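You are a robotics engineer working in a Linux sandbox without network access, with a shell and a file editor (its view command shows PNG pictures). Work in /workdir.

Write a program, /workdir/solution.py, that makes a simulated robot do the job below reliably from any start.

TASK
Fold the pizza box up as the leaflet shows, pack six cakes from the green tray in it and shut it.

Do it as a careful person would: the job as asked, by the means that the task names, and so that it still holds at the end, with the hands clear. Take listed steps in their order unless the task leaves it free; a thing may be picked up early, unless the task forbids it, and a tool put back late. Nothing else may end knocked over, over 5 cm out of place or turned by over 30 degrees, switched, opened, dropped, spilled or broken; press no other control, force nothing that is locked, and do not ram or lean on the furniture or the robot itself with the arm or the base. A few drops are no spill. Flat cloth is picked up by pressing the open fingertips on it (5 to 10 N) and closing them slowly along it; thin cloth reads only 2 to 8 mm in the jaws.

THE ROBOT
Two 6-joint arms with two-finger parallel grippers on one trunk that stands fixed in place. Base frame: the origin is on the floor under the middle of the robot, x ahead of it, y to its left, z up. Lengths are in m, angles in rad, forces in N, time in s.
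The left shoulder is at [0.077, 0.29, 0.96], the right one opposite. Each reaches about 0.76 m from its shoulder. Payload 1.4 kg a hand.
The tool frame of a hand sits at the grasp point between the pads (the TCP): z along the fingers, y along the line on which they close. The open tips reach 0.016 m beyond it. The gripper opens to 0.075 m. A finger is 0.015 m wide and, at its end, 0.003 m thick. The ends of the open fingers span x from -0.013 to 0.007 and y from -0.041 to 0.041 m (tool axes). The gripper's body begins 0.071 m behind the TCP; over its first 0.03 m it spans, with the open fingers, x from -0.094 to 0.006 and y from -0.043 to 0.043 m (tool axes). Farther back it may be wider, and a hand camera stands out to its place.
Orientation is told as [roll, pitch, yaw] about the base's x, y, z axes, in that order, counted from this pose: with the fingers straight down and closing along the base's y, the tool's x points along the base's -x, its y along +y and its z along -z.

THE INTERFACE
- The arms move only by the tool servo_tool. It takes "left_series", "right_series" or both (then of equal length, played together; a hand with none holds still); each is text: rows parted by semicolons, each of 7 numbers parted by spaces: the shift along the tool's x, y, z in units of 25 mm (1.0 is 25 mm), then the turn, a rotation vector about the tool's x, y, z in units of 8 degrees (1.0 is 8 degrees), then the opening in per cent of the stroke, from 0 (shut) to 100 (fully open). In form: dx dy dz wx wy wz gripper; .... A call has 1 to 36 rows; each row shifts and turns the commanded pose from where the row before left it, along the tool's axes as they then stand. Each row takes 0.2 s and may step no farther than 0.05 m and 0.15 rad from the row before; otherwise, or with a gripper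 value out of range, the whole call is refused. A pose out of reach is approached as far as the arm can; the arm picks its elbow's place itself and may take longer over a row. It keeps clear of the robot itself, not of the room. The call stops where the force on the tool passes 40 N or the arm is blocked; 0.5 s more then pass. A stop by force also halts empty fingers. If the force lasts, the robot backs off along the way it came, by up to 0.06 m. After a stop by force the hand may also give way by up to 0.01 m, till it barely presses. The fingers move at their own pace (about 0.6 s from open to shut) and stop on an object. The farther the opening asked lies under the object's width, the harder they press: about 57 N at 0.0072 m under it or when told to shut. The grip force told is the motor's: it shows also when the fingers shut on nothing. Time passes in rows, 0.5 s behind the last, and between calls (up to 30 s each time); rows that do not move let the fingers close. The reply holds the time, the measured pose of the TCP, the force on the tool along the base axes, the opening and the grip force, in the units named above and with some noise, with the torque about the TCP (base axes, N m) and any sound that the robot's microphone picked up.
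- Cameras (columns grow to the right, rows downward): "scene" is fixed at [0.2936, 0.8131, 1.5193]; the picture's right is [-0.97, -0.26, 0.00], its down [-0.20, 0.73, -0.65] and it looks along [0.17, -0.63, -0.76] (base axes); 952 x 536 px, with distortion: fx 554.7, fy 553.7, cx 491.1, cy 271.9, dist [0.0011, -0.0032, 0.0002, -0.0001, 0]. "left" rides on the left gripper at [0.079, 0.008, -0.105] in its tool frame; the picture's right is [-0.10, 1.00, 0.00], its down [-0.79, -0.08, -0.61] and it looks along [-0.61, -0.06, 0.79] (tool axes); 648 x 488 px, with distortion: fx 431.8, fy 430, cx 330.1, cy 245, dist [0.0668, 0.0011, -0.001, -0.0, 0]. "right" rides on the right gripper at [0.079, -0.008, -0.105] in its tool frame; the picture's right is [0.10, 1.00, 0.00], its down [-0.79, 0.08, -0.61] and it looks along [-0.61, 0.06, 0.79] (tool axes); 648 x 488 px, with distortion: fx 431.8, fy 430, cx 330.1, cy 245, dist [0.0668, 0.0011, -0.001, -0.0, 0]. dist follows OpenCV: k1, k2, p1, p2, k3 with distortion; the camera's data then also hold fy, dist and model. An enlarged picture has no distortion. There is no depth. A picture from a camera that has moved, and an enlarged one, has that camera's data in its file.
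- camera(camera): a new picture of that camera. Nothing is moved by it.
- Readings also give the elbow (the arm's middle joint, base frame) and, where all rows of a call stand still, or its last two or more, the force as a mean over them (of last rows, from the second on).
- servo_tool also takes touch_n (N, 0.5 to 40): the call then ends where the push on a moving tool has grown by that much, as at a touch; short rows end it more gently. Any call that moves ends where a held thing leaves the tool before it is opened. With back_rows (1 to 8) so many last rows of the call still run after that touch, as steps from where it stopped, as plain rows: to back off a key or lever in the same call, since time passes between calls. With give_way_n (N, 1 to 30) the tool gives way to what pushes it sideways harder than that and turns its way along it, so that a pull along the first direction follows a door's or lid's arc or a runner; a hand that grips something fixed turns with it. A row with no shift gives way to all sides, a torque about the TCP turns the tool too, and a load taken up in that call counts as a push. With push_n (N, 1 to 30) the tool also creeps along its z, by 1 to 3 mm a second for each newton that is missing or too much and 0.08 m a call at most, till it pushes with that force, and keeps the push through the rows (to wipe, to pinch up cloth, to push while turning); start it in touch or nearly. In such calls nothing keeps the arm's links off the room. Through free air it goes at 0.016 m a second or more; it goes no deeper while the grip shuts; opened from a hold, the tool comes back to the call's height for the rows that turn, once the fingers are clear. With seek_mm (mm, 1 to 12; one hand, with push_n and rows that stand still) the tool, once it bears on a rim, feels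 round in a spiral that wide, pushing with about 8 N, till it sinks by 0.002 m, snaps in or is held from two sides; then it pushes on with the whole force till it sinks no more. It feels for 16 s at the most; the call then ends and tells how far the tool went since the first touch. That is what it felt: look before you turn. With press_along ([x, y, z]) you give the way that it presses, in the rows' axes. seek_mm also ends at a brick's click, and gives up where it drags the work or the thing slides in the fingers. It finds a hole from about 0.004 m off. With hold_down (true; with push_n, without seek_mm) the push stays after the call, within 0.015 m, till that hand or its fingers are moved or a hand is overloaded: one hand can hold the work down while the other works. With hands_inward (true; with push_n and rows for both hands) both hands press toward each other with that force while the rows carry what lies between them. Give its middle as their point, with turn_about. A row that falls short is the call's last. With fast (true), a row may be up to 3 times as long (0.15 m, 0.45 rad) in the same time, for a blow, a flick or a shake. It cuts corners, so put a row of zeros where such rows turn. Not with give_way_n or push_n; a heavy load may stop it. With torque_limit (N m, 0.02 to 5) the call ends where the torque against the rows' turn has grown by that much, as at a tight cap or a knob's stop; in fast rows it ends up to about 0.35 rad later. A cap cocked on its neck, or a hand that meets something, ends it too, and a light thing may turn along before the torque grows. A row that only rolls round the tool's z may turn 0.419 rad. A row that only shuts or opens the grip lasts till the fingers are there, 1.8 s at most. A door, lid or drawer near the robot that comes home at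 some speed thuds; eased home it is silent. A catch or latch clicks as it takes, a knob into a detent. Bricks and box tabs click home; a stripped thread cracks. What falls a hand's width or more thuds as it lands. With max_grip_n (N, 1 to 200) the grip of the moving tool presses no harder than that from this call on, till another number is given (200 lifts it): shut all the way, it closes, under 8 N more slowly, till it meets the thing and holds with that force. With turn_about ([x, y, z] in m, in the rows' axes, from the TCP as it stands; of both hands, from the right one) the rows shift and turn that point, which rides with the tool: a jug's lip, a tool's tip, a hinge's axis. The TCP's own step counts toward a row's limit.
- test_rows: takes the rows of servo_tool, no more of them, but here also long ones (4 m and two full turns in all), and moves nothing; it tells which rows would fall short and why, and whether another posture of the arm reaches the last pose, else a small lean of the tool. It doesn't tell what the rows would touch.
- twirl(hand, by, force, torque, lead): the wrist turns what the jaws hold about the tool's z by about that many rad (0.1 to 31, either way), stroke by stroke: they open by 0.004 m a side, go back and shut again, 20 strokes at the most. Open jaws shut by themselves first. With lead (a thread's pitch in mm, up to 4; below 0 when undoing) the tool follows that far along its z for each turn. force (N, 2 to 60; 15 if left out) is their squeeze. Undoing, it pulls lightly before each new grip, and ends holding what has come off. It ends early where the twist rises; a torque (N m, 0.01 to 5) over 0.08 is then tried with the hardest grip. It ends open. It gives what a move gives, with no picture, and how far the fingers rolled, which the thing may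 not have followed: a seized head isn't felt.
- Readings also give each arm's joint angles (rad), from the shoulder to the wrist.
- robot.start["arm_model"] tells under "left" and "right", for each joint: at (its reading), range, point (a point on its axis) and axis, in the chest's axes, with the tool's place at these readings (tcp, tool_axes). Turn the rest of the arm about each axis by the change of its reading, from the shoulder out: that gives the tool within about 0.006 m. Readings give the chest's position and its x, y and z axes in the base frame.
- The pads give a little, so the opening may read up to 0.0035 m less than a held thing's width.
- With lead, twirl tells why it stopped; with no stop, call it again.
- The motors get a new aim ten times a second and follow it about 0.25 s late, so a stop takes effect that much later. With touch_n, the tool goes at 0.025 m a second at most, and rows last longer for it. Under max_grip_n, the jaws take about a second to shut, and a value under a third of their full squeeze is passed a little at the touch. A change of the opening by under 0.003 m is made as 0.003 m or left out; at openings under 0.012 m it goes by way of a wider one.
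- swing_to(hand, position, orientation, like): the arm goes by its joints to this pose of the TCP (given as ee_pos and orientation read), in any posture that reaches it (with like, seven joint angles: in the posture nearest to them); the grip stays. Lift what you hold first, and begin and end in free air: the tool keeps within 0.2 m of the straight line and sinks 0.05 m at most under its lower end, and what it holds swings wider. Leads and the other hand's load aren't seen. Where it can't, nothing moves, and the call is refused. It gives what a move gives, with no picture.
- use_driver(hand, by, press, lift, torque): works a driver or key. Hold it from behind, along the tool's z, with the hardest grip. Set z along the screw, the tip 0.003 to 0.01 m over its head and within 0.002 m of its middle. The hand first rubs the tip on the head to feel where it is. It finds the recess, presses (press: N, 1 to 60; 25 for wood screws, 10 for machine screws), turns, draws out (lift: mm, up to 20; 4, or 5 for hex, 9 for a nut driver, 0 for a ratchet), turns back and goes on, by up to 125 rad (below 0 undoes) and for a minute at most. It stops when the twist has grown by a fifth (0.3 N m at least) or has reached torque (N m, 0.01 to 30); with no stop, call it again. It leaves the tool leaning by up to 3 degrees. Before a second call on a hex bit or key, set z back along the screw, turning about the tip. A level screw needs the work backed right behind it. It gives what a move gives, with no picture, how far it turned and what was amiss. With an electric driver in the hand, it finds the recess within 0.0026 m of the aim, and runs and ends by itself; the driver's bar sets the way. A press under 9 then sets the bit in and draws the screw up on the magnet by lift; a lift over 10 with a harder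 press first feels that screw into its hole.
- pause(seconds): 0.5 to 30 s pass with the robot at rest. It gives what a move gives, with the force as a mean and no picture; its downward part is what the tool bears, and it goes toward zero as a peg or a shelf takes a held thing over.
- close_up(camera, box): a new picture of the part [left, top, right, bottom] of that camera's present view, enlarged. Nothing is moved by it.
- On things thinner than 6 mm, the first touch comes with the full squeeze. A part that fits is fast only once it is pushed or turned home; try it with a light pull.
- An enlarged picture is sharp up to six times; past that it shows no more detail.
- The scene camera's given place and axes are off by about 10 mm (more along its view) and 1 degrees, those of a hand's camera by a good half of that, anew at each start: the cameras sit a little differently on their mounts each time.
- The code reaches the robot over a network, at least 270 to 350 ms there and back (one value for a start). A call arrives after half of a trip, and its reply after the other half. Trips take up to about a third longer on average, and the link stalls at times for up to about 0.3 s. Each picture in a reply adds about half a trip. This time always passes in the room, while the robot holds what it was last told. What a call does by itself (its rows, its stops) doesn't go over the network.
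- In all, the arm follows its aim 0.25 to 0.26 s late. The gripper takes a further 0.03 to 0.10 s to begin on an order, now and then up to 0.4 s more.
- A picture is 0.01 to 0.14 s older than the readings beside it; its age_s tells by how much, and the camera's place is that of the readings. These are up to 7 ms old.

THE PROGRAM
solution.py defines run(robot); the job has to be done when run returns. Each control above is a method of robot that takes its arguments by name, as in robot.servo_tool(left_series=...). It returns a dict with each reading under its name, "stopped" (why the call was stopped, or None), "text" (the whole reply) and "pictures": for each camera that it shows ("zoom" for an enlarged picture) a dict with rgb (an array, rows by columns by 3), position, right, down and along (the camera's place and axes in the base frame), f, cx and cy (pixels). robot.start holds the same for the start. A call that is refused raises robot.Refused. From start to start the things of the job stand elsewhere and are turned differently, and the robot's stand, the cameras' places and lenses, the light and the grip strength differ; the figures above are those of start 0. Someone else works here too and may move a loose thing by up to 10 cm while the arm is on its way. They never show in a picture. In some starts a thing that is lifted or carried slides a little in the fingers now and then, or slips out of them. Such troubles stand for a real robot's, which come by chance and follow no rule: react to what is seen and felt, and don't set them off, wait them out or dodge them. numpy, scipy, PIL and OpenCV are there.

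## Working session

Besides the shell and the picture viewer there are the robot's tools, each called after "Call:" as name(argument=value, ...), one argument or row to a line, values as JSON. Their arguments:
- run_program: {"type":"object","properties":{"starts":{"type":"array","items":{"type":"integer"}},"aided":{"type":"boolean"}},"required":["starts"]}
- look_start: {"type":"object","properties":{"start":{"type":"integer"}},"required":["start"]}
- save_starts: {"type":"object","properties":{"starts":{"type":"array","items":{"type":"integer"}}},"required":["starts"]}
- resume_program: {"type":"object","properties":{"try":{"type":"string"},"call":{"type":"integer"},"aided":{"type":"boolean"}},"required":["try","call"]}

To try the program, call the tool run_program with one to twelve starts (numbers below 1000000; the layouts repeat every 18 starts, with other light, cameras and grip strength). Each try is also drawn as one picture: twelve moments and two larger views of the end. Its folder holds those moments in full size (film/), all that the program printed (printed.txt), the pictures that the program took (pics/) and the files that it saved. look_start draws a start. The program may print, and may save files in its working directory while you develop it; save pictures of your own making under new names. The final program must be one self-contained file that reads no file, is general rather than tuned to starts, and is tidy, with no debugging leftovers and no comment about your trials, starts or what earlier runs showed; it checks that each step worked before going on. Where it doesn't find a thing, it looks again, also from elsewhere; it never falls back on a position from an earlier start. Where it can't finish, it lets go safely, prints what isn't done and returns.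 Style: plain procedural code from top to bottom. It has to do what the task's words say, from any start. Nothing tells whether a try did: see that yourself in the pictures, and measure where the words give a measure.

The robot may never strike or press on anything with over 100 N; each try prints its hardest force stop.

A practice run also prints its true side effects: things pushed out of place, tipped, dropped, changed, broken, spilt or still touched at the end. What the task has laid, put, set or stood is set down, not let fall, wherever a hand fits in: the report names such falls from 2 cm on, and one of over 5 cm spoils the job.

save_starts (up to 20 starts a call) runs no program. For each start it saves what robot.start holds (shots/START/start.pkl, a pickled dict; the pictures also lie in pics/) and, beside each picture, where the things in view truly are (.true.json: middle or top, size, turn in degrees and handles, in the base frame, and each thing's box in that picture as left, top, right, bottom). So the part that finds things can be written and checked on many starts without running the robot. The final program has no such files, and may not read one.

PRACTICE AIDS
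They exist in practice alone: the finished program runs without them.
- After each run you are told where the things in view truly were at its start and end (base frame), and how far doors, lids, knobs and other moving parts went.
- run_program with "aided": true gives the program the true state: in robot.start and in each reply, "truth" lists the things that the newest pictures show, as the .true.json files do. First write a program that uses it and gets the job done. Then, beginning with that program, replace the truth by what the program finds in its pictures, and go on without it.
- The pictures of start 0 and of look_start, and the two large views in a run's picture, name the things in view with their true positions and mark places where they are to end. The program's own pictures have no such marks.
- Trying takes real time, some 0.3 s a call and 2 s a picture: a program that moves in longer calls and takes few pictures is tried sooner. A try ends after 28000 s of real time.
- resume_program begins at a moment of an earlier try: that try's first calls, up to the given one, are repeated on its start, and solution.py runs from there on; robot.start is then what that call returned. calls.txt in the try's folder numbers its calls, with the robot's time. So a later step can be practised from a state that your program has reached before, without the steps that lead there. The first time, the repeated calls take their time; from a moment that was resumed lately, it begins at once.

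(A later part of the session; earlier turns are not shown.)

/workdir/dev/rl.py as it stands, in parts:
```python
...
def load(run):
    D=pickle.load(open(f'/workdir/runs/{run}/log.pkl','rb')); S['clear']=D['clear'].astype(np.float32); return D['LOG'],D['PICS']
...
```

```bash
cd /workdir && python3 - <<'E'
import json,glob
for f in sorted(glob.glob('shots/*/pics/000_scene.true.json')+glob.glob('shots/*/*scene.true.json'))[:18]:
    T=json.load(open(f)); T=T if isinstance(T,list) else T.get('things',T)
    print(f,[t.get('size') for t in T if t['name']=='cake'][:2])
E
for s in 41 53; do echo "#### $s"; sed -n '/=== packing/,$p' runs/082_start$s/dbg.txt | cut -c1-220 | grep -v '^  cakes\|^set\|^cake 0\|^cake t\|=== packing the cakes try 0'; done
```

```text
shots/0/pics/000_scene.true.json [[0.046, 0.046, 0.028], [0.046, 0.046, 0.028]]
shots/1/pics/000_scene.true.json [[0.046, 0.046, 0.028], [0.046, 0.046, 0.028]]
shots/10/pics/000_scene.true.json [[0.046, 0.046, 0.028], [0.046, 0.046, 0.028]]
shots/11/pics/000_scene.true.json [[0.046, 0.046, 0.028], [0.046, 0.046, 0.028]]
shots/12/pics/000_scene.true.json [[0.046, 0.046, 0.028], [0.046, 0.046, 0.028]]
shots/13/pics/000_scene.true.json [[0.046, 0.046, 0.028], [0.046, 0.046, 0.028]]
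shots/14/pics/000_scene.true.json [[0.046, 0.046, 0.028], [0.046, 0.046, 0.028]]
shots/15/pics/000_scene.true.json [[0.046, 0.046, 0.028], [0.046, 0.046, 0.028]]
shots/16/pics/000_scene.true.json [[0.046, 0.046, 0.028], [0.046, 0.046, 0.028]]
shots/17/pics/000_scene.true.json [[0.046, 0.046, 0.028], [0.046, 0.046, 0.028]]
shots/2/pics/000_scene.true.json [[0.046, 0.046, 0.028], [0.046, 0.046, 0.028]]
shots/3/pics/000_scene.true.json [[0.046, 0.046, 0.028], [0.046, 0.046, 0.028]]
shots/4/pics/000_scene.true.json [[0.046, 0.046, 0.028], [0.046, 0.046, 0.028]]
shots/5/pics/000_scene.true.json [[0.046, 0.046, 0.028], [0.046, 0.046, 0.028]]
shots/6/pics/000_scene.true.json [[0.046, 0.046, 0.028], [0.046, 0.046, 0.028]]
shots/7/pics/000_scene.true.json [[0.046, 0.046, 0.028], [0.046, 0.046, 0.028]]
shots/8/pics/000_scene.true.json [[0.046, 0.046, 0.028], [0.046, 0.046, 0.028]]
shots/9/pics/000_scene.true.json [[0.046, 0.046, 0.028], [0.046, 0.046, 0.028]]
#### 41
TROUBLE no cake is in the fingers
=== packing the cakes try 1 t=1490 call 480 real 1692 cpu 210
AGAIN packing the cakes
TROUBLE the cake is not where it was
=== packing the cakes try 2 t=1500 call 485 real 1700 cpu 212
AGAIN packing the cakes
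locate ('back wall', 'lid') [0.82]
  seen [403. 118.   2.] err [1.8 1.7 0.1] BW 18/18 L 38/38 FW 86/93
=== shutting the lid try 0 t=1627 call 545 real 1816 cpu 226
TIGHT route left -10
up [108.  17.] [ 4 32] F[1 2] t=1676 box 405,120,3/0 L=40
up [66. 28.] [ 2 32] F[1 0] t=1678 box 405,122,3/0 L=73 BW=24
up [40. 41.] [ 2 31] F[4 2] t=1682 L=75 BW=38
up [10. 59.] [ 2 32] F[6 1] t=1684 box 406,122,3/0 L=58 BW=78 FFE=91
up [-9. 61.] [-1 33] F[8 2] t=1687 box 405,125,3/0 L=75 BW=90
up [-15.  63.] [-2 33] F[8 3] t=1690 box 404,125,2/0 
tuck (25, 42) d[-2. -2.] g50/50 N0.1 [-12.  60.] [  2 107] F[3 0] t=1716 box 405,126,2/0 L=84 LF=62 BW=87 NBE=90
tuck (25, 85) d[-17.  -2.] g41/39 N0.0 [-14.  60.] [-24  91] F[-2 -1] t=1720 LF=60
tuck (24, 118) d[-9. -1.] g29/29 N0.0 [-14.  60.] [-31  86] F[0 0] t=1724 
tuck (11, 114) d[-10.   7.] g29/30 N0.1 [-12.  59.] [-27  63] F[1 5] t=1728 LF=35 L=89
tuck (12, 30) d[  7. -14.] g53/52 N0.0 [-11.  59.] [23 63] F[2 1] t=1732 LF=45 L=86 BW=88
home t=1737 box 405,127,2/0 LF=30 L=89 | [ -3 150  90] d[1 0 0] r[0 0 1] F[-1 -1  0] g73 | [ -7 -86  57] d[-7  4  6] r[1 1 1] F[-3 -2  6] g70
home t=1739 LF=9 L=91 | [ -3 150  90] d[1 0 0] r[0 0 1] F[-1  0  0] g73 | [ -7 -87  52] d[-7  3  2] r[1 1 1] F[-3 -2  8] g70
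locate ('back wall', 'lid') [0.84]
  seen [403. 127.   2.] err [ 2.1  2.3 -0.3] BW 52/53 L 61/59 LF 90/28 FBE 77/86 NBE 95/90 FW 86/92
=== shutting the lid try 1 t=1764 call 592 real 1929 cpu 233
AGAIN shutting the lid
up [107.  18.] [ 4 28] F[1 0] t=1788 box 405,129,2/0 BW=53 L=59
up [65. 30.] [ 2 28] F[2 0] t=1791 box 405,131,2/0 
up [33. 37.] [-1 29] F[ 1 -1] t=1794 box 404,134,1/0 
up [13. 42.] [-1 30] F[ 3 -1] t=1797 box 404,135,1/0 BW=83 L=56
up [ 7. 38.] [-2 31] F[8 1] t=1800 BW=90
up [ 5. 41.] [-2 31] F[7 0] t=1803 box 404,135,1/1 L=63 LF=28
tuck (25, 24) d[1. 1.] g52/52 N0.0 [ 5. 41.] [  6 119] F[2 0] t=1828 box 402,132,1/0 LF=30 BW=85 L=70 FBE=89
tuck (25, 85) d[-14.  -1.] g40/39 N0.1 [-3. 44.] [-22  92] F[-2  0] t=1833 box 401,124,1/0 BW=86 LF=36 L=79
tuck (24, 118) d[-5. -1.] g29/29 N0.1 [-3. 44.] [-28  86] F[-2  0] t=1837 
tuck (11, 114) d[-4.  3.] g29/30 N0.1 [-3. 44.] [-21  59] F[1 5] t=1840 LF=17 L=90
tuck (12, 30) d[ 10. -15.] g53/52 N0.0 [-2. 45.] [26 62] F[3 0] t=1845 box 402,118,2/0 LF=28 L=87
home t=1850 box 402,119,2/0 LF=30 L=89 | [ -6 148  90] d[-2 -1  0] r[0 0 0] F[-2 -1  1] g73 | [ -8 -76  56] d[-8  1  6] r[0 1 1] F[-3 -1  9] g70
home t=1852  | [ -6 148  90] d[-2 -1  0] r[0 0 0] F[-1 -1  1] g73 | [ -8 -75  55] d[-8  1  5] r[0 1 1] F[-4 -3 14] g70
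home t=1854 box 407,124,2/0 LF=35 | [ -6 148  90] d[-2 -1  0] r[0 0 0] F[-2 -2  0] g73 | [ -3 -71  55] d[-3  6  4] r[1 0 1] F[-3 -2 12] g70
locate ('back wall', 'lid') [0.74 0.69]
  seen [406. 125.   2.] err [ 1.2  2.8 -0.2] BW 53/53 L 59/60 LF 90/35 FBE 77/86 NBE 95/90 FW 86/91
=== shutting the lid try 2 t=1880 call 639 real 2043 cpu 242
AGAIN shutting the lid
up [107.  16.] [ 4 27] F[2 0] t=1905 box 408,126,2/0 BW=53 L=59
up [65. 27.] [ 2 27] F[ 1 -1] t=1908 box 408,129,2/0 
up [33. 35.] [-2 29] F[2 0] t=1911 box 408,133,1/0 
up [12. 40.] [-3 30] F[ 4 -1] t=1914 box 407,134,1/0 BW=85 L=57
up [ 8. 34.] [-3 31] F[8 0] t=1917 BW=90
up [ 7. 40.] [-3 31] F[ 8 -1] t=1920 box 406,135,1/1 L=64
tuck (25, 24) d[-1. -1.] g52/52 N0.1 [ 6. 41.] [  4 117] F[2 0] t=1946 box 406,130,1/0 BW=85 L=71
tuck (25, 85) d[-17.  -2.] g40/39 N0.0 [ 2. 41.] [-25  92] F[-2  1] t=1950 box 405,126,1/0 BW=86 LF=36 L=79
tuck (24, 118) d[-7. -3.] g28/29 N0.1 [ 1. 42.] [-30  85] F[0 0] t=1954 
tuck (11, 114) d[-8.  3.] g31/30 N0.0 [ 0. 43.] [-25  58] F[2 6] t=1958 LF=12 L=91
tuck (12, 30) d[  8. -18.] g53/52 N0.2 [-1. 43.] [25 59] F[1 0] t=1963 box 407,116,2/0 LF=28 L=89
home t=1967  | [ -5 149  89] d[-1  0 -1] r[0 0 0] F[-1 -2  0] g74 | [ -7 -76  56] d[-7 -1  6] r[-1  1  1] F[-2 -2  9] g70
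home t=1969 LF=30 | [ -5 149  89] d[-1  0 -1] r[0 0 0] F[-1 -2  0] g74 | [ -7 -76  55] d[-7 -1  5] r[0 1 1] F[-3 -3 11] g70
home t=1971  | [ -5 149  89] d[-1  0 -1] r[0 0 0] F[-1  0  0] g74 | [ -7 -75  55] d[-7  0  4] r[0 1 1] F[-4 -3 17] g70
locate ('back wall', 'lid') [0.67 0.69 0.68]
  seen [410. 124.   2.] err [0.1 3.1 0. ] BW 58/53 L 53/60 LF 90/35 FBE 77/86 NBE 95/90 FW 86/91
=== shutting the lid try 3 t=1998 call 686 real 2153 cpu 250
AGAIN shutting the lid
up [108.  17.] [ 4 27] F[2 1] t=2022 box 415,126,2/0 BW=53 L=59
up [67. 28.] [ 2 28] F[1 0] t=2025 box 414,128,2/0 
up [34. 37.] [-2 30] F[ 1 -2] t=2028 box 414,133,1/0 
up [13. 42.] [-2 30] F[ 4 -1] t=2031 box 413,133,1/0 BW=84 L=57
up [ 8. 36.] [-3 32] F[10  1] t=2034 BW=90
up [ 6. 40.] [-3 32] F[7 1] t=2037 box 413,134,1/1 L=64 LF=35
tuck (25, 24) d[-1. -1.] g51/52 N0.0 [ 6. 40.] [  4 117] F[ 2 -1] t=2063 box 411,130,1/0 BW=85 L=71
tuck (25, 85) d[-15.  -3.] g38/39 N0.0 [ 1. 42.] [-24  90] F[-1  0] t=2068 box 410,124,2/0 LF=37 L=80
tuck (24, 118) d[-6. -2.] g28/29 N0.1 [-0. 42.] [-29  86] F[-1  0] t=2071 BW=86
tuck (11, 114) d[-6.  2.] g28/30 N0.0 [-1. 43.] [-23  58] F[2 5] t=2075 box 410,123,2/0 LF=15 L=90
tuck (12, 30) d[ 10. -18.] g53/52 N0.1 [-1. 44.] [26 59] F[2 0] t=2080 box 413,109,3/0 LF=28 L=88
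home t=2084 box 413,110,3/0 LF=36 | [ -4 152  91] d[0 2 1] r[0 0 0] F[-1 -1  1] g73 | [ -8 -75  57] d[-8  0  6] r[-1  1  1] F[-2 -1 11] g70
home t=2086  | [ -4 152  91] d[0 2 1] r[0 0 0] F[-2 -1  0] g73 | [ -8 -75  56] d[-8  0  6] r[-1  1  1] F[-4 -2 15] g70
home t=2088  | [ -4 152  91] d[0 2 1] r[0 0 0] F[-2 -1  0] g73 | [ -8 -76  55] d[-8 -1  5] r[0 1 1] F[-5 -5 19] g70
locate ('back wall', 'lid') [0.6 0.6 0.7]
  seen [410. 110.   3.] err [ 0.2  1.8 -0.5] BW 53/53 L 57/58 LF 90/38 FBE 77/86 NBE 95/90 FW 86/91
TROUBLE final shutting the lid
#### 53
locate () [0.99]
  seen [415. 117.   7.] err [ 1.2  0.4 -0.3] WT 86/77 IW 91/102 FW 87/92 NW 97/92
locate ('back wall', 'lid') [0.97]
  seen [413. 116.   7.] err [0.5 2.3 0.2] WT 86/78 IW 91/102 BW 6/10 L 47/42 FW 87/92 NW 97/92
=== shutting the lid try 0 t=1930 call 628 real 2312 cpu 479
up [120.  18.] [10 29] F[4 2] t=1954 box 421,114,10/0 L=25 LF=88
up [88. 36.] [29 25] F[9 3] t=1957 box 433,95,11/0 L=32 LF=85
TROUBLE the box slides away
locate ('back wall', 'lid') [0.91]
  seen [409.  98.   6.] err [ 0.5  0.2 -0.1] WT 86/78 IW 91/101 BW 3/7 L 42/38 FW 87/92 NW 97/92
=== shutting the lid try 1 t=1981 call 645 real 2351 cpu 485
AGAIN shutting the lid
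up [98. 23.] [ 5 29] F[1 0] t=2003 box 408,105,6/0 L=-0 BW=-0 LF=157
up [66. 12.] [-1 32] F[0 1] t=2006 box 407,108,6/0 L=4
up [34. 19.] [-2 33] F[1 0] t=2009 BW=2
up [ 9. 26.] [-7 35] F[2 0] t=2012 box 406,114,6/0 BW=3
up [-12.  31.] [-20  42] F[2 1] t=2015 box 403,127,4/0 BW=5
up [-24.  37.] [-20  42] F[1 0] t=2018 box 403,128,4/0 
tuck (25, 24) d[-2.  1.] g52/52 N0.2 [-3. 27.] [  3 120] F[2 0] t=2043 box 402,130,4/0 
tuck (25, 85) d[-18.   1.] g40/39 N0.0 [-5. 28.] [-26  95] F[-1 -1] t=2048 
tuck (24, 118) d[-10.   0.] g28/29 N0.1 [-5. 28.] [-32  89] F[-1  0] t=2052 
tuck (11, 114) d[-3. -9.] g31/30 N0.0 [-5. 28.] [-19  46] F[0 1] t=2055 
tuck (12, 30) d[ 1. -4.] g53/52 N0.1 [-3. 27.] [17 73] F[ 2 -1] t=2060 
home t=2066 L=11 | [ -8 149  73] d[ -4  -1 -17] r[0 0 0] F[-1 -1  0] g75 | [ -6 -88  47] d[-6 -3 -2] r[0 1 0] F[0 0 4] g70
locate ('back wall', 'lid') [1.09]
  seen [401. 128.   4.] err [-0.8  0.1  0.2] WT 86/78 IW 91/101 BW 1/5 L 16/11 FW 87/92 NW 97/92
=== shutting the lid try 2 t=2090 call 687 real 2435 cpu 492
AGAIN shutting the lid
up [113.   9.] [ 5 32] F[3 1] t=2113 box 403,130,4/0 L=-0 LF=172
up [72. 14.] [ 5 31] F[3 2] t=2116 box 403,131,4/0 BW=0
up [38. 18.] [-3 34] F[1 0] t=2119 box 401,139,3/0 BW=2
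up [14. 25.] [-8 36] F[2 0] t=2122 box 400,145,2/0 
up [-8. 30.] [-25  45] F[1 1] t=2126 box 398,162,-1/0 BW=5
up [-18.  34.] [-25  46] F[2 1] t=2129 box 398,163,-1/0 
tuck (25, 24) d[ 2. -2.] g52/52 N0.1 [ 3. 25.] [  8 117] F[ 3 -1] t=2154 box 398,164,-1/0 
tuck (25, 85) d[-15.  -0.] g40/39 N0.1 [ 1. 26.] [-22  93] F[-1  0] t=2159 
tuck (24, 118) d[-7. -0.] g30/29 N0.0 [ 1. 26.] [-29  87] F[-1  1] t=2163 
tuck (11, 114) d[  0. -13.] g30/30 N0.1 [ 1. 26.] [-16  43] F[-1  1] t=2166 
tuck (12, 30) d[ 6. -8.] g53/52 N0.1 [ 3. 25.] [23 69] F[1 0] t=2171 
home t=2176 L=10 | [ -9 155  72] d[ -5   5 -18] r[1 0 0] F[-1  0  1] g75 | [ -6 -83  49] d[-6 -3 -2] r[-1  1  1] F[-1  0  4] g70
locate ('back wall', 'lid') [0.31 0.84]
  seen [398. 156.   0.] err [ 0.1 -5.7  1.4] WT 86/78 IW 91/101 BW 2/5 L 15/10 LF 90/98 FW 87/92 NW 97/92
=== shutting the lid try 3 t=2201 call 729 real 2520 cpu 500
AGAIN shutting the lid
up [116.  10.] [ 1 31] F[2 0] t=2226 box 398,163,-1/0 L=-0
up [72. 15.] [ 2 29] F[3 0] t=2229 box 398,162,-1/0 BW=0
up [39. 20.] [-2 31] F[3 0] t=2232 box 397,166,-1/0 WT=78 BW=2
up [14. 27.] [-5 33] F[2 0] t=2235 box 396,170,-2/0 
up [-10.  32.] [-25  46] F[2 1] t=2238 box 394,191,-4/0 NBE=78 BW=4
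up [-21.  34.] [-26  47] F[2 1] t=2241 box 393,192,-4/0 NBE=76
tuck (25, 24) d[ 1. -1.] g52/52 N0.1 [ 3. 26.] [  6 118] F[3 0] t=2267 box 393,193,-4/0 
tuck (25, 85) d[-17.   1.] g39/39 N0.2 [ 1. 27.] [-25  94] F[-2  0] t=2272 
tuck (24, 118) d[-8. -2.] g30/29 N0.0 [ 1. 27.] [-30  85] F[-2 -1] t=2276 
tuck (11, 114) d[  1. -14.] g30/30 N0.0 [ 1. 28.] [-15  42] F[-1  1] t=2279 
tuck (12, 30) d[ 5. -8.] g52/52 N0.0 [ 4. 27.] [21 69] F[2 0] t=2284 
home t=2289 L=10 | [ -9 154  73] d[ -5   5 -17] r[0 0 0] F[-1  0  0] g75 | [ -6 -83  49] d[-6 -3 -1] r[-1  1  1] F[-2 -1  4] g70
locate ('back wall', 'lid') [0.05 1.04]
  seen [395. 189.  -5.] err [ 1.6 -1.6 -1.4] WT 86/78 IW 91/101 BW -1/4 L 9/10 LF 90/102 FW 87/92 NW 97/92
TROUBLE final shutting the lid
```

```bash
cd /workdir && for s in 36 42 44 48 52 47 43 40; do echo "#### $s"; sed -n '/=== shutting/,$p' runs/082_start$s/dbg.txt | cut -c1-170 | grep -v '^locate\|===' ; done
```

```text
#### 36
TIGHT route left -10
up [108.  16.] [ 4 32] F[2 2] t=1770 box 434,115,7/0 L=41 BW=18
up [68. 27.] [ 2 32] F[2 1] t=1773 box 433,117,7/0 L=60 BW=34
up [37. 34.] [ 0 33] F[2 0] t=1776 box 433,120,7/0 L=67 BW=47
up [19. 36.] [-2 33] F[4 2] t=1779 box 433,121,6/0 BW=71 L=57
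up [ 9. 31.] [-3 33] F[10  3] t=1782 box 432,122,6/0 BW=90
up [ 9. 35.] [-4 33] F[8 2] t=1785 box 430,123,7/1 L=68
tuck (25, 42) d[-0. -1.] g50/50 N0.0 [ 6. 38.] [  4 108] F[2 0] t=1810 box 427,116,8/0 BW=85 L=70 NBE=91 FBE=89
tuck (25, 85) d[-3. -7.] g38/39 N1.0 [ 5. 38.] [-12  88] F[1 0] t=1815 box 427,115,8/0 LF=94 L=72
tuck (24, 118) d[ 5. -9.] g29/29 N1.6 [ 5. 38.] [-17  79] F[4 1] t=1818 LF=112 L=75
tuck (11, 114) d[ 3. -7.] g29/30 N0.1 [ 6. 38.] [-14  49] F[5 5] t=1822 box 427,117,8/0 BW=87 L=85
tuck (12, 30) d[  3. -10.] g52/52 N0.0 [ 3. 39.] [19 67] F[2 0] t=1827 box 428,114,9/0 LF=90 L=88
home t=1832 LF=87 L=93 | [ -5 150  89] d[-1  0 -1] r[1 0 0] F[-2  0  0] g73 | [ -8 -69  47] d[-8  6 -3] r[1 1 2] F[0 0 0] g70
  seen [414. 129.   9.] err [2.1 4.9 0.1] BW 88/88 L 92/93 FBE 83/90 NBE 95/90
#### 42
TIGHT route left -9
up [109.  14.] [ 4 29] F[1 1] t=1696 box 409,122,7/0 
up [70. 26.] [ 2 30] F[3 2] t=1699 box 409,123,7/0 L=73 BW=23
up [47. 36.] [ 2 30] F[4 2] t=1702 box 410,124,8/0 L=80 BW=29 FBE=82
up [20. 36.] [ 0 30] F[5 1] t=1704 box 409,126,8/0 BW=68 L=57 FBE=88
up [10. 32.] [-2 31] F[8 3] t=1707 box 407,128,7/0 BW=90 FBE=90
up [ 8. 36.] [-2 31] F[8 2] t=1710 box 407,129,8/1 L=69
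tuck (25, 42) d[-1. -2.] g50/50 N0.1 [ 7. 38.] [  3 108] F[2 0] t=1736 box 405,126,8/0 BW=86
tuck (25, 85) d[-2. -6.] g38/39 N0.3 [ 7. 38.] [-10  89] F[1 1] t=1741 box 404,124,8/0 LF=90 L=73 NBE=90
tuck (24, 118) d[ 5. -9.] g29/29 N0.7 [ 7. 38.] [-17  78] F[3 0] t=1744 LF=111 L=75
tuck (11, 114) d[ 1. -6.] g29/30 N0.1 [ 7. 38.] [-16  49] F[4 5] t=1748 box 405,125,9/0 LF=114 L=85
tuck (12, 30) d[ 2. -8.] g53/52 N0.0 [ 5. 39.] [18 68] F[2 0] t=1752 box 405,124,9/0 LF=92
home t=1757 box 405,123,9/0 LF=86 L=94 | [ -5 151  88] d[-1  2 -2] r[0 0 1] F[-1 -1  1] g73 | [ -8 -66  47] d[-8  8 -4] r[1 1 2] F[1 0 2] g69
  seen [414. 120.   8.] err [ 1.   6.  -1.1] WT 89/81 IW 90/98 BW 91/88 L 89/94 FBE 78/90
#### 44
up [108.  17.] [ 3 32] F[2 1] t=2256 box 425,186,7/0 
up [69. 28.] [ 0 29] F[2 0] t=2259 box 425,188,7/0 L=67 BW=29 FBE=82
up [37. 36.] [-3 30] F[2 0] t=2262 box 423,191,6/0 BW=47 FBE=86
up [21. 36.] [-4 30] F[6 2] t=2266 box 425,191,4/0 BW=67 L=57 NBE=88 FBE=88
up [ 8. 38.] [-7 30] F[9 3] t=2269 box 429,191,-1/0 BW=90 NBE=90 FBE=90
up [ 6. 44.] [-10  30] F[9 2] t=2272 box 435,189,-8/1 L=65
tuck (25, 42) d[-2. -1.] g50/50 N0.0 [ 7. 43.] [  2 107] F[ 3 -2] t=2297 box 432,188,-6/0 BW=86 L=71
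tuck (25, 85) d[-6. -3.] g41/39 N0.5 [ 6. 43.] [-14  91] F[-1  0] t=2302 box 431,186,-6/0 LF=83
tuck (24, 118) d[ 2. -9.] g27/29 N1.7 [ 6. 43.] [-21  80] F[2 0] t=2306 box 430,186,-6/0 LF=104 L=75
tuck (11, 114) d[-2. -6.] g30/30 N0.1 [ 6. 43.] [-19  49] F[4 6] t=2310 box 431,188,-6/0 L=84
tuck (12, 30) d[  2. -11.] g53/52 N0.1 [ 5. 43.] [19 65] F[1 0] t=2316 box 431,187,-6/0 LF=92
home t=2321 box 430,186,-5/0 LF=86 L=93 | [ -4 150  89] d[-1  1 -1] r[ 0  1 -1] F[ 0 -1 -1] g75 | [-38 -70  46] d[-8  4 -5] r[0 1 2] F[0 0 2] g70
  seen [431. 192.  -4.] err [3.6 8.5 0.7] IW 88/95 BW 97/88 L 84/94 FBE 80/90
#### 48
TIGHT route left -10
up [108.  17.] [ 3 35] F[2 1] t=1858 box 418,112,6/0 L=42
up [68. 29.] [ 1 35] F[2 1] t=1862 box 417,115,6/0 L=63 BW=33
up [39. 33.] [-2 35] F[2 1] t=1865 box 416,119,5/0 L=67 BW=47
up [21. 34.] [-2 35] F[5 1] t=1868 box 416,118,5/0 BW=70 L=57
up [11. 32.] [-3 35] F[11  3] t=1871 box 416,119,6/0 BW=90
up [11. 35.] [-3 35] F[9 2] t=1874 box 416,120,5/1 L=65
tuck (25, 42) d[-0. -1.] g50/50 N0.1 [ 8. 39.] [  4 109] F[3 0] t=1900 box 413,112,6/0 BW=85 L=70 NBE=90 FBE=89
tuck (25, 85) d[-0. -7.] g39/39 N1.1 [ 7. 39.] [-9 88] F[2 1] t=1905 box 414,112,6/0 LF=93 L=73
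tuck (24, 118) d[  8. -11.] g29/29 N1.0 [ 7. 39.] [-14  76] F[4 2] t=1908 LF=113 L=76
tuck (11, 114) d[ 3. -8.] g29/30 N0.0 [ 7. 39.] [-13  48] F[5 3] t=1912 box 414,113,7/0 LF=118 BW=87 L=86
tuck (12, 30) d[ 1. -8.] g52/52 N0.0 [ 6. 39.] [17 68] F[1 0] t=1917 box 414,112,7/0 LF=92
home t=1922 box 414,110,7/0 LF=87 L=92 | [ -8 147  90] d[-4 -3  0] r[1 0 0] F[-2 -1  0] g75 | [ -7 -65  48] d[-7  8 -2] r[1 0 2] F[0 1 2] g70
  seen [415. 127.   8.] err [3.9 2.9 1.4] BW 90/88 L 91/93 FBE 79/89 NBE 95/90 FW 85/91
#### 52
TIGHT route left -10
up [109.  17.] [ 2 32] F[2 1] t=1760 box 428,111,5/0 L=40
up [69. 26.] [ 1 31] F[2 1] t=1763 box 428,112,6/0 L=74 BW=23
up [46. 35.] [ 0 31] F[4 1] t=1766 box 427,113,6/0 L=81 BW=28 FBE=82
up [20. 33.] [-1 32] F[4 2] t=1768 box 427,114,5/0 BW=63 L=59
up [ 7. 34.] [-3 33] F[8 3] t=1772 box 426,116,5/0 BW=90 L=57
up [ 8. 36.] [-4 32] F[8 2] t=1774 box 425,117,5/1 L=67
tuck (25, 42) d[ 1. -3.] g50/50 N0.1 [ 8. 37.] [  5 106] F[2 0] t=1800 box 423,114,6/0 BW=85 L=71 NBE=91 FBE=89
tuck (25, 85) d[-2. -6.] g41/39 N1.1 [ 6. 37.] [-9 87] F[1 0] t=1804 box 423,112,6/0 LF=88 L=73
tuck (24, 118) d[ 6. -9.] g30/29 N0.9 [ 6. 37.] [-16  79] F[2 2] t=1808 LF=108 L=75
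tuck (11, 114) d[ 4. -6.] g29/30 N0.0 [ 7. 37.] [-13  50] F[4 5] t=1812 box 423,113,6/0 LF=106 BW=87 L=84
tuck (12, 30) d[  6. -11.] g53/52 N0.1 [ 6. 38.] [22 66] F[0 0] t=1816 box 423,109,6/0 LF=91 L=86
home t=1821 LF=86 L=94 | [ -5 150  89] d[-1  0 -1] r[1 0 0] F[-2 -1  1] g75 | [-10 -66  46] d[-10   8  -4] r[1 1 2] F[2 0 3] g70
  seen [414. 117.   7.] err [3.8 2.  0.7] WT 88/83 BW 89/88 L 91/94 FBE 80/90 FW 86/91
#### 47
up [109.  17.] [ 3 32] F[2 2] t=1726 box 419,130,7/0 L=41
up [68. 26.] [ 2 31] F[2 0] t=1729 box 419,132,7/0 L=72 BW=27
up [38. 33.] [-1 31] F[3 1] t=1732 box 418,135,6/0 L=67 BW=48
up [18. 35.] [-1 31] F[4 3] t=1734 BW=76 L=56
up [11. 31.] [-2 32] F[10  3] t=1737 FW=90 BW=90 FBE=90
up [10. 35.] [-2 32] F[9 4] t=1740 box 416,136,7/1 L=69
tuck (25, 42) d[-0. -2.] g50/50 N0.1 [ 7. 37.] [  4 108] F[3 0] t=1766 box 414,130,8/0 BW=85 L=70
tuck (25, 85) d[-0. -7.] g41/39 N0.1 [ 6. 38.] [-8 87] F[1 1] t=1771 box 414,129,8/0 LF=89 L=73
tuck (24, 118) d[  8. -11.] g29/29 N1.3 [ 6. 38.] [-14  77] F[3 0] t=1774 box 415,129,8/0 LF=110 L=76
tuck (11, 114) d[ 4. -7.] g29/30 N0.1 [ 7. 38.] [-13  49] F[5 6] t=1778 box 415,131,8/0 LF=114 BW=87 L=85
tuck (12, 30) d[ 2. -8.] g52/52 N0.0 [ 6. 38.] [18 68] F[2 1] t=1783 box 416,130,9/0 LF=91
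home t=1787 box 416,129,8/0 LF=86 L=94 | [ -4 150  89] d[ 0  0 -1] r[0 0 0] F[-1 -1  1] g75 | [ -9 -69  47] d[-9  5 -4] r[0 1 1] F[ 1 -1  1] g70
  seen [416. 135.   8.] err [0.5 1.2 0.4] WT 89/83 BW 90/88 L 92/94 FBE 80/90 NBE 95/90
#### 43
up [106.  17.] [ 4 32] F[3 0] t=1734 box 420,113,7/0 
up [66. 28.] [ 4 32] F[2 0] t=1737 L=68 BW=29
up [37. 34.] [ 1 33] F[2 0] t=1740 box 419,116,6/0 BW=46 FBE=86
up [18. 35.] [ 1 34] F[4 1] t=1743 BW=71 L=57 FBE=88
up [ 8. 34.] [ 0 34] F[9 3] t=1746 box 418,116,6/0 FW=90 BW=90 FBE=90
up [ 8. 36.] [-1 35] F[9 1] t=1749 box 417,118,6/1 L=65
tuck (25, 42) d[-1. -0.] g50/50 N0.0 [ 5. 37.] [  3 109] F[ 2 -1] t=1774 box 415,111,6/0 BW=84 L=69 NBE=91
tuck (25, 85) d[-2. -6.] g38/39 N1.1 [ 4. 38.] [-10  89] F[2 0] t=1779 box 415,110,6/0 LF=93 L=72
tuck (24, 118) d[ 6. -9.] g29/29 N0.7 [ 4. 38.] [-16  79] F[2 2] t=1782 box 415,111,6/0 LF=114 L=75 NBE=89
tuck (11, 114) d[ 2. -8.] g29/30 N0.0 [ 6. 38.] [-15  48] F[4 4] t=1786 box 416,113,7/0 BW=87 L=85
tuck (12, 30) d[  2. -10.] g52/52 N0.2 [ 4. 39.] [18 67] F[3 0] t=1791 box 416,109,7/0 LF=92
home t=1796 LF=87 L=93 | [ -2 150  92] d[2 0 1] r[0 0 0] F[-2 -1  1] g75 | [-11 -68  46] d[-11   7  -4] r[1 1 2] F[0 1 3] g70
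  seen [414. 116.   6.] err [ 3.   4.7 -0.7] WT 90/84 BW 91/88 L 88/93 FBE 80/90 NBE 95/90 FW 84/91
#### 40
TIGHT route left -10
up [109.  17.] [ 2 32] F[1 1] t=1764 box 410,121,6/0 L=40
up [68. 27.] [ 1 32] F[3 0] t=1768 box 410,123,6/0 L=66 BW=29
up [37. 34.] [-1 32] F[3 1] t=1770 box 410,124,6/0 L=68 BW=44
up [20. 32.] [-2 32] F[4 1] t=1773 box 410,125,6/0 BW=62 L=60
up [ 7. 33.] [-4 33] F[10  3] t=1776 box 408,127,5/0 FW=90 BW=90 L=57
up [ 6. 38.] [-4 33] F[8 3] t=1779 box 409,128,5/1 L=64
tuck (25, 42) d[ 2. -3.] g50/50 N0.1 [ 6. 38.] [  6 106] F[ 2 -1] t=1804 box 408,124,5/0 BW=85 L=72 NBE=91 FBE=89
tuck (25, 85) d[-2. -5.] g39/39 N0.7 [ 4. 39.] [-10  89] F[ 1 -1] t=1809 box 408,122,5/0 LF=86
tuck (24, 118) d[ 6. -7.] g29/29 N0.4 [ 4. 39.] [-16  81] F[2 1] t=1813 LF=102 L=74
tuck (11, 114) d[ 3. -6.] g29/30 N0.1 [ 4. 39.] [-13  49] F[4 3] t=1817 box 408,123,5/0 LF=104 BW=87 L=84 NBE=90
tuck (12, 30) d[  5. -11.] g52/52 N0.1 [ 3. 40.] [21 66] F[1 1] t=1822 box 408,122,5/0 LF=92
home t=1826 box 408,121,5/0 LF=87 L=93 | [ -5 149  90] d[-1  0  0] r[1 0 0] F[-2 -1  0] g75 | [ -8 -69  47] d[-8  6 -3] r[1 1 2] F[0 1 2] g69
  seen [411. 129.   4.] err [ 2.1  3.9 -0.9] BW 89/88 L 90/94 FBE 80/90 NBE 95/90 FW 85/91 NW 97/91
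```

```bash
cd /workdir && sed -n '1,335p' dev/two.py
```

```text
SPRINGBACK = [0, 13, 17, 29, 40, 54, 71, 102, 119, 146], [0, 0, 3, 10, 16, 24, 34, 51, 63, 88]
CREASE_MOMENT = 1.3
DOUBLE_WALL = 'front wall', 'wall top', 'inner wall', 'near front ear', 'far front ear'


def springs_back(name, peak):
    believe(name, max(angle_of(name), np.interp(peak, *SPRINGBACK)))


def lifted(hand, height=0.075):
    aim = pose(*S['aim', hand][:3])
    return raised(hand, aim, max(height, aim[0][2] - TABLE + 0.04))


def lift(hand, height=0.075):
    make_room(hand, lifted(hand, height))
    go(hand, pose(*S['aim', hand][:3]), lifted(hand, height))


def let_go():
    play({hand: through(hand, [pose(*S['aim', hand][:3])]) for hand in HANDS})
    play({hand: through(hand, [lifted(hand)]) for hand in HANDS})


def hovering(hand, aim, distance=0.08):
    return eased(hand, pose(aim[0] - aim[1][:, 2] * distance, *aim[1:3]))


def hardest(hand, aim, direction, most=18.0, besides=np.zeros(3)):
    """The hardest push this way, besides a given one, that the soft arm gives at this pose without taking itself for blocked."""
    (a, A, *_), (b, B, *_) = (strained(hand, pose(*aim[:3], force)) for force in (np.zeros(3), unit(direction) * 10 + besides))
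    return besides + unit(direction) * min(most, 0.95 / np.linalg.norm(b - a), 3.2 / Rotation.from_matrix(A.T @ B).magnitude())


def reach_merit(hand, *poses):
    return np.interp(margin(hand, *poses), [-1, 0.04, 0.2], [-2, 0, 0.05])


def room_merit(room, least, ample):
    """Room counts a little up to an ample measure, and heavily where it falls under the least."""
    return np.interp(room, [least - 0.1, least, ample], [-2, 0, 2.5 * (ample - least)])


def stances(hand, spots, against, angles={}):
    """Poses in which the shut fingers can press on the card at these spots, each with its merit."""
    frames, found = panel_frames(angles), []
    for spot in spots:
        point = on_box(*spot, 0.003)
        out = outward(hand, point)
        for back, sideways, roll in itertools.product((-15, 0, 15, 28, 40), (-30, -15, 0, 15, 30), range(-100, 101, 40)):
            aim = pose(point, rot(cross(out, UP), back) @ rot(out, sideways) @ rot(UP, roll) @ facing(-out))
            if point[0] > S['edge'] + 0.012 and (reach := margin(hand, aim)) > 0.05:
                balls = spheres(hand, aim)
                if (room := off_card(balls[2:], frames)) > 0.004 and (height := (balls[14:, 2] - balls[14:, 3]).min() - TABLE) > 0.025:
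                    aim = pose(*aim[:3], hardest(hand, aim, -UP, besides=against))
                    room = min(room, 0.015) + min(height, 0.05)
                    found.append((min(reach, 0.25) * 0.15 - np.hypot(back, sideways) * 0.0002 + 2 * room + np.interp(-aim[3][2], [5, 9, 18], [-0.08, 0.012, 0.066])
                                  + room_merit(leeway(hand, aim), 0.01, 0.025), aim))
    return [stance for stance in found if stance[0] > 0]


def team_up(works, spots, against=np.zeros(3), angles={}):
    """The best pair of a work, given as (hand, merit, poses, particulars), and a hold for the other hand."""
    pairs, frames = [], panel_frames()
    for hand in {work[0] for work in works}:
        holder = other(hand)
        holds = [(merit, aim, claimed(holder, raised(holder, aim, 0.075)), taken(holder, aim)) for merit, aim in stances(holder, spots, against, angles)]
        rated = [(merit + reach_merit(hand, *poses) + 3 * min(off_card(spheres(hand, poses[1])[8:], frames), 0.012), poses, how)
                 for worker, merit, poses, how in works if worker == hand and holds]
        for merit, poses, how in sorted(rated, key=lambda work: -work[0])[:14]:
            waiting, busy = claimed(hand, poses[0]), np.vstack([taken(hand, p) for p in poses])
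            merit += room_merit(min(leeway(hand, p) for p in poses), 0.008, 0.022)
            for worth, aim, over, down in holds:
                spin = max(abs(cross(p[0] - aim[0], p[3])[2]) for p in poses)
                room = room_merit(min(apart(over, waiting), apart(down, busy)), 0.028, 0.048)
                pairs.append((merit + worth + room - 0.2 * max(spin - 0.25, 0), hand, how, aim, poses))
    return best(pairs or [(-9, None, None, None, None)])


def press(hand, aim):
    go(hand, raised(hand, aim, aim[0][2] - TABLE + 0.015))
    go(hand, pose(*aim[:3]), pose(*aim[:3], UP * aim[3][2] * 0.7), aim, step=0.006)


def supposing(place, function, *arguments):
    """What the function would give with the box at this place."""
    now, X['box'] = X['box'], np.array(place, float)
    result = function(*arguments)
    X['box'] = now
    return result


def box_room(rest=(-0.025, 0.06)):
    """The room that the box leaves to the leaflet and the trunk and to the tray, and how far its point `rest` is in from the table's edge."""
    points = placed(RIM[::4], RIM_PANEL[::4])
    low = points[points[:, 2] < TABLE + 0.04, :2]
    return np.array([off_room(np.c_[points, np.zeros(len(points))]), cdist(low, S['tray'][:, :2]).min() - 0.06, on_box(*rest)[0] - S['edge']])


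def best_place(ideal, *rest):
    """The place nearest to an ideal one (x, y, degrees) that has room for the box; its cost, and that of the present place."""
    def cost(place):
        return abs(place - ideal) @ [1, 0.5, 0.15] + 3 * np.maximum(0.028 - supposing(place, box_room, *rest), 0).sum()

    ideal = np.multiply(ideal, [1, 1, np.pi / 180])
    place = np.array([ideal[0], max(ideal[1], S['tray'][:, 1].max() + 0.3), ideal[2]])
    for step in [0.03] * 6 + [0.01] * 4 + [0.004] * 3:
        place = min((place + np.multiply(way, [step, step, 3 * step]) for way in itertools.product((0, -1, 1), repeat=3)), key=cost)
    return place, cost(place), cost(X['box'])


def better_place(plan, merit):
    """A place nearby where the arms have more room for a plan that has this merit here, or None."""
    def cost(place):
        return 0.2 * abs(place - X['box']) @ [1, 1, 0.2] + np.interp(supposing(place, box_room).min(), [-0.1, 0.004, 0.02], [5, 0.06, 0])

    places = X['box'] + np.array(list(itertools.product(range(-4, 5), range(-2, 3), range(-3, 4)))) * [0.01, 0.03, 0.09]
    worth, found = merit + 0.05, None
    for place in sorted(places, key=cost)[:100] if merit < 0.29 else []:
        if (value := supposing(place, plan)[0] - cost(place)) > worth:
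            worth, found = value, place
        if found is not None and worth > 0.33 - cost(place):
            break
    return found


def get_ready(plan, movable=True):
    """Moves the box if the plan is cramped where it stands, brings both hands over their places and looks.
    Returns the working hand, the particulars of its work and the hold."""
    merit, hand, how, stance, poses = plan()
    for _ in range(2 * movable):
        if (place := better_place(plan, merit)) is None:
            break
        note('SHIFT %.2f' % merit, np.round(X['box'] * [1000, 1000, 57.3]), np.round(place * [1000, 1000, 57.3]))  #D
        shift(place)
        merit, hand, how, stance, poses = plan()
    if hand is None:
        raise Trouble('no arm reaches there')
    plan_info(hand, how, stance, poses, merit)  #D
    travel(hand, poses[0])
    travel(other(hand), raised(other(hand), stance, max(0.075, stance[0][2] - TABLE + 0.03)))
    look(*HANDS)
    return hand, how, stance


def shift(place):
    (carry if angle_of('far front ear') > 60 else drag)(place)
    inspect()


def drag(place):
    """Both hands press on the card and slide it to this place (x, y, turn). They turn it best from far apart.
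    Where the soft arms lag, they are sent farther."""
    origin, change = box_frame()[0], place - X['box']

    def path(hand, aim):
        points = [origin + k * change * [1, 1, 0] + turned(UP * change[2] * k) @ (aim[0] - origin) for k in np.linspace(0, 1, 16)]
        pull = (points[-1] - points[0]) / max(np.linalg.norm(points[-1] - points[0]), 0.012)
        return [eased(hand, pose(point + 0.006 * pull, aim[1], 0, (0.5 * pull - UP) * 6), limit=24) for point in points]

    def spots(v):
        return [(u, v) for u in (-0.04, 0.02, 0.06) if supposing(place, on_box, u, v)[0] > S['edge'] + 0.02][:2]

    works = [('left', merit + 0.3 * v, [raised('left', aim, 0.075), *(pose(*p[:3], -UP * 6) for p in path('left', aim)[::15])], aim)
             for v in (0.16, 0.25) for merit, aim in stances('left', spots(v), np.zeros(3))]
    _, *aims = get_ready(lambda: best((merit - 0.6 * v, *rest) for v in (-0.04, -0.11) for merit, *rest in [team_up(works, spots(v))]), False)
    for hand, aim in zip(HANDS, aims):
        press(hand, pose(*aim[:3], -UP * 6))
    play({hand: (way := path(hand, aim)) + way[-1:] * 2 for hand, aim in zip(HANDS, aims)})
    for _ in range(4):
        lags = {hand: (S['aim', hand][0] - measured(hand)[0]) * [1, 1, 0] for hand in HANDS}
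        show('dragged to %s' % np.round(place * [1000, 1000, 57.3]), HANDS)  #D
        if max(map(np.linalg.norm, lags.values())) < 0.006:
            break
        for hand, lag in lags.items():
            S['trim', hand] = S['trim', hand] + lag * min(0.9, 0.018 / (np.linalg.norm(lag) + 1e-6))
        play({hand: [S['aim', hand]] * 3 for hand in HANDS})
    X['box'] = place
    S.update({('trim', hand): np.zeros(3) for hand in HANDS})
    play({hand: [pose(*S['aim', hand][:3], -UP * 4)] * 2 for hand in HANDS})
    let_go()


def section(name, place, sign, sideways, way=1):
    """An upright plane across a crease of the base: a point under the crease, the way outward, the axes of a tool that closes in it."""
    outline = PANELS[name][1]
    along = unit(outline[1] - outline[0])
    out = box_frame()[1] @ cross(UP, along) * way
    R = rot(out, sideways) @ facing(sign * cross(out, UP))
    return on_box(*((outline[0] + outline[1]) / 2 + np.abs(along) * place)[:2], max(-0.006 * R[2, 0], 0.01 * R[2, 0])), out, R


def finger(plane, s, z, push=0.0, down=0.0, gap=0.07, lean=4.0, which=1):
    """The pose that has the outer fingertip (or the inner one) at s beyond the crease and z over the table, and pushes inward and down."""
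    point, out, R = plane
    T = rot(cross(UP, out), lean)
    return pose(point + out * s + UP * z - which * T @ out * gap / 2, T @ R, gap, -out * push - UP * down)


def fingertip(hand, plane, which=1):
    """Where that fingertip has got to in the plane."""
    point, out, _ = plane
    tip, R = measured(hand)
    tip = tip - FLEX * S['aim', hand][3][:3] + which * R[:, 1] * np.sign(R[:, 1] @ out) * S['reply'][hand + '_grip_width'] / 2
    return np.array([out, UP]) @ (tip - point)


def catch_path(plane, width, force, resistance, top, n=23):
    """Carries an edge up by friction till the crease has given way."""
    path = []
    for a in np.radians(top) * np.linspace(0, 1, n) ** 1.35:
        along, across = force * np.cos(a), resistance * min(1, 0.12 + a / 0.24)
        path.append(finger(plane, width * np.cos(a), width * np.sin(a), along * np.cos(a) + across * np.sin(a), along * np.sin(a) - across * np.cos(a)))
    return path


def feel_table(hand, plane, s):
    """Sets the outer finger on the table and returns the plane with the height that it felt."""
    go(hand, finger(plane, s, 0.015))
    go(hand, finger(plane, s, 0), finger(plane, s, 0, 0, 4), step=0.006, wait=1)
    info('table', hand, plane)  #D
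    return plane[0] + UP * np.clip(fingertip(hand, plane)[1], -0.003, 0.008), *plane[1:]


def feel_edge(hand, plane, s, z, force):
    """Pushes the outer finger against an edge that should be at s and returns the plane, moved to where the edge is."""
    go(hand, finger(plane, s + 0.01, z, 0, 2 * (z < 0.003)), *(finger(plane, s, z, push, 2 * (z < 0.003)) for push in (3, force)), step=0.005, wait=2)
    info('edge', hand, plane)  #D
    return plane[0] + plane[1] * np.clip(fingertip(hand, plane)[0] - s, -0.006, 0.006), *plane[1:]


def awkwardness(plane, width, place, sign, sideways, way=1):
    """A flap is best taken in its middle, with the hand upright, and not just at the table's edge."""
    return -0.001 * abs(sideways) - 0.1 * abs(place) - 3 * max(0.025 - abs((plane[0] + plane[1] * width)[0] - S['edge'] - 0.005), 0)


def catch_edge(name, width, way, force, top, spots, onward=lambda plane: [], angles={}):
    """Lifts the edge that lies this far from a crease, outward or across the base, while the other hand holds the card down beyond it."""
    resistance = CREASE_MOMENT * np.linalg.norm(np.diff(PANELS[name][1][:2], axis=0)) / width + 0.2

    def plan():
        works = []
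        for hand, *how in itertools.product(HANDS, (-0.045, -0.015, 0.015), (-1, 1), range(-36, 37, 6), [way]):
            plane = section(name, *how)
            poses = [eased(hand, finger(plane, width + 0.01, 0.08)), *catch_path(plane, width, force, resistance, top, 3), *onward(plane)[::-5]]
            works.append((hand, awkwardness(plane, width, *how), poses, how))
        return team_up(works, spots, plane[1] * force * 0.45, angles)

    hand, how, stance = get_ready(plan)
    press(other(hand), stance)
    plane = feel_edge(hand, feel_table(hand, section(name, *how), width + 0.01), width, 0, force)
    path = catch_path(plane, width, force, resistance, top)
    play({hand: path})
    info('carried', hand, plane)  #D
    return hand, plane, path


def break_side(where):
    """Breaks a side's crease: one hand holds that side flat, the other lifts the opposite edge of the blank."""
    name, width, sign = where + ' side', 0.2539, 1 if where == 'far' else -1
    hand, plane, path = catch_edge(name, width, -1, 6, 33, [(sign * 0.119, v) for v in (-0.06, -0.035, -0.01, 0.015)])
    s, z = fingertip(hand, plane)
    if np.hypot(s, z) > width - 0.013:
        springs_back(name, np.degrees(np.arctan2(z, s)))
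        play({hand: path[-2:4:-2] + [finger(plane, width + 0.012, 0.012)]})
    note('broken r%.0f' % (np.hypot(s, z) * 1000))  #D
    let_go()


def sweep_pose(plane, width, angle, resistance):
    """Holds a flap at this angle: up to upright with the finger's face behind its edge, from there with the tip on its back."""
    a = np.radians(angle)
    depth = np.interp(angle, [10, 45, 90, 130], [0.007, 0.011, 0.014, 0.009])
    if angle <= 90:
        push = resistance + np.interp(angle, [20, 90], [min(resistance, 2.5), 0])
        return finger(plane, width * np.cos(a) + 0.001, max(0.001, width * np.sin(a) - depth), push, (push * np.sin(a) - resistance) * np.cos(a),
                      np.interp(angle, [50, 90], [0.07, 0.03]))
    radius, force = width - depth, resistance * width / (width - depth)
    return finger(plane, radius * np.cos(a) + HALF_CARD * np.sin(a), HALF_CARD + radius * np.sin(a) - HALF_CARD * np.cos(a),
                  force * np.sin(a), -force * np.cos(a), 0.03)


def last_push(hand, plane, width, peak, resistance):
    """A side that is to stay upright has to be pressed hard against its stop."""
    aim = sweep_pose(plane, width, peak, resistance)
    return pose(*aim[:3], hardest(hand, aim, -0.42 * plane[1] - UP, 15.0)) if peak > 130 else aim


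def raise_flap(name, width, peak, places, spots):
    """Raises a flap of the base whose edge is off the table while the other hand holds the base down."""
    resistance = CREASE_MOMENT * np.linalg.norm(np.diff(PANELS[name][1][:2], axis=0)) / width

    def plan():
        works = []
        for hand, *how in itertools.product(HANDS, places, (-1, 1), range(-42, 43, 6)):
            plane = section(name, *how)
            poses = [eased(hand, finger(plane, width + 0.01, 0.08)), finger(plane, 0.02, width + 0.035, gap=0.04),
                     *(sweep_pose(plane, width, a, resistance) for a in (10, 50, 90)), last_push(hand, plane, width, peak, resistance)]
            works.append((hand, awkwardness(plane, width, *how), poses, how))
        return team_up(works, spots, plane[1] * resistance * 0.7)

    hand, how, stance = get_ready(plan)
    press(other(hand), stance)
    now = angle_of(name)
    s, z = width * np.cos(np.radians(now)), width * np.sin(np.radians(now))
    plane = feel_table(hand, section(name, *how), s + 0.01 + 0.008 * (now > 25))
    if now < 25:
        plane = feel_edge(hand, plane, s, max(z - 0.015, 0), resistance + 2.5)
    path = [sweep_pose(plane, width, a, resistance * min(1, 0.1 + (now < 25) + (a - now) / 25)) for a in np.linspace(now, min(peak - 6, 140), 26)]
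    go(hand, *path[:13], step=0.02)
    info('half', hand, plane)  #D
    if now < 25 and peak > 130 and fingertip(hand, plane)[0] > 0.036:
        raise Trouble('the finger jammed on the edge')
    go(hand, *path[13:], last_push(hand, plane, width, peak, resistance), step=0.02, wait=3)
    if peak > 130 and fingertip(hand, plane)[1] > 0.01:
        S['reply'] = S['robot'].pause(seconds=30)
    s, z = fingertip(hand, plane)
    reached = np.degrees(np.arctan2(z - HALF_CARD, s) - HALF_CARD / width)
    info('reached %.0f F%.0f' % (reached, np.linalg.norm(S['aim', hand][3])), hand, plane)  #D
    springs_back(name, reached)
    now = angle_of(name)
    go(hand, *(sweep_pose(plane, width, a, resistance * k) for a, k in zip(np.linspace(min(reached, peak), min(now, 90), 6), np.linspace(1, 0, 6))),
       finger(plane, width * np.cos(np.radians(now)) + 0.014, width * np.sin(np.radians(now)) - 0.008, gap=0.04))
    info('off', hand, plane)  #D
    let_go()


def fold_side(where):
    sign = 1 if where == 'near' else -1
    raise_flap(where + ' side', 0.0509, 151, (-0.045, -0.015, 0.015), [(sign * u, v) for u in (0.055,) for v in (-0.06, -0.035, -0.01, 0.015)])


def grasping(hand, name, point, R, gap, angles):
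```

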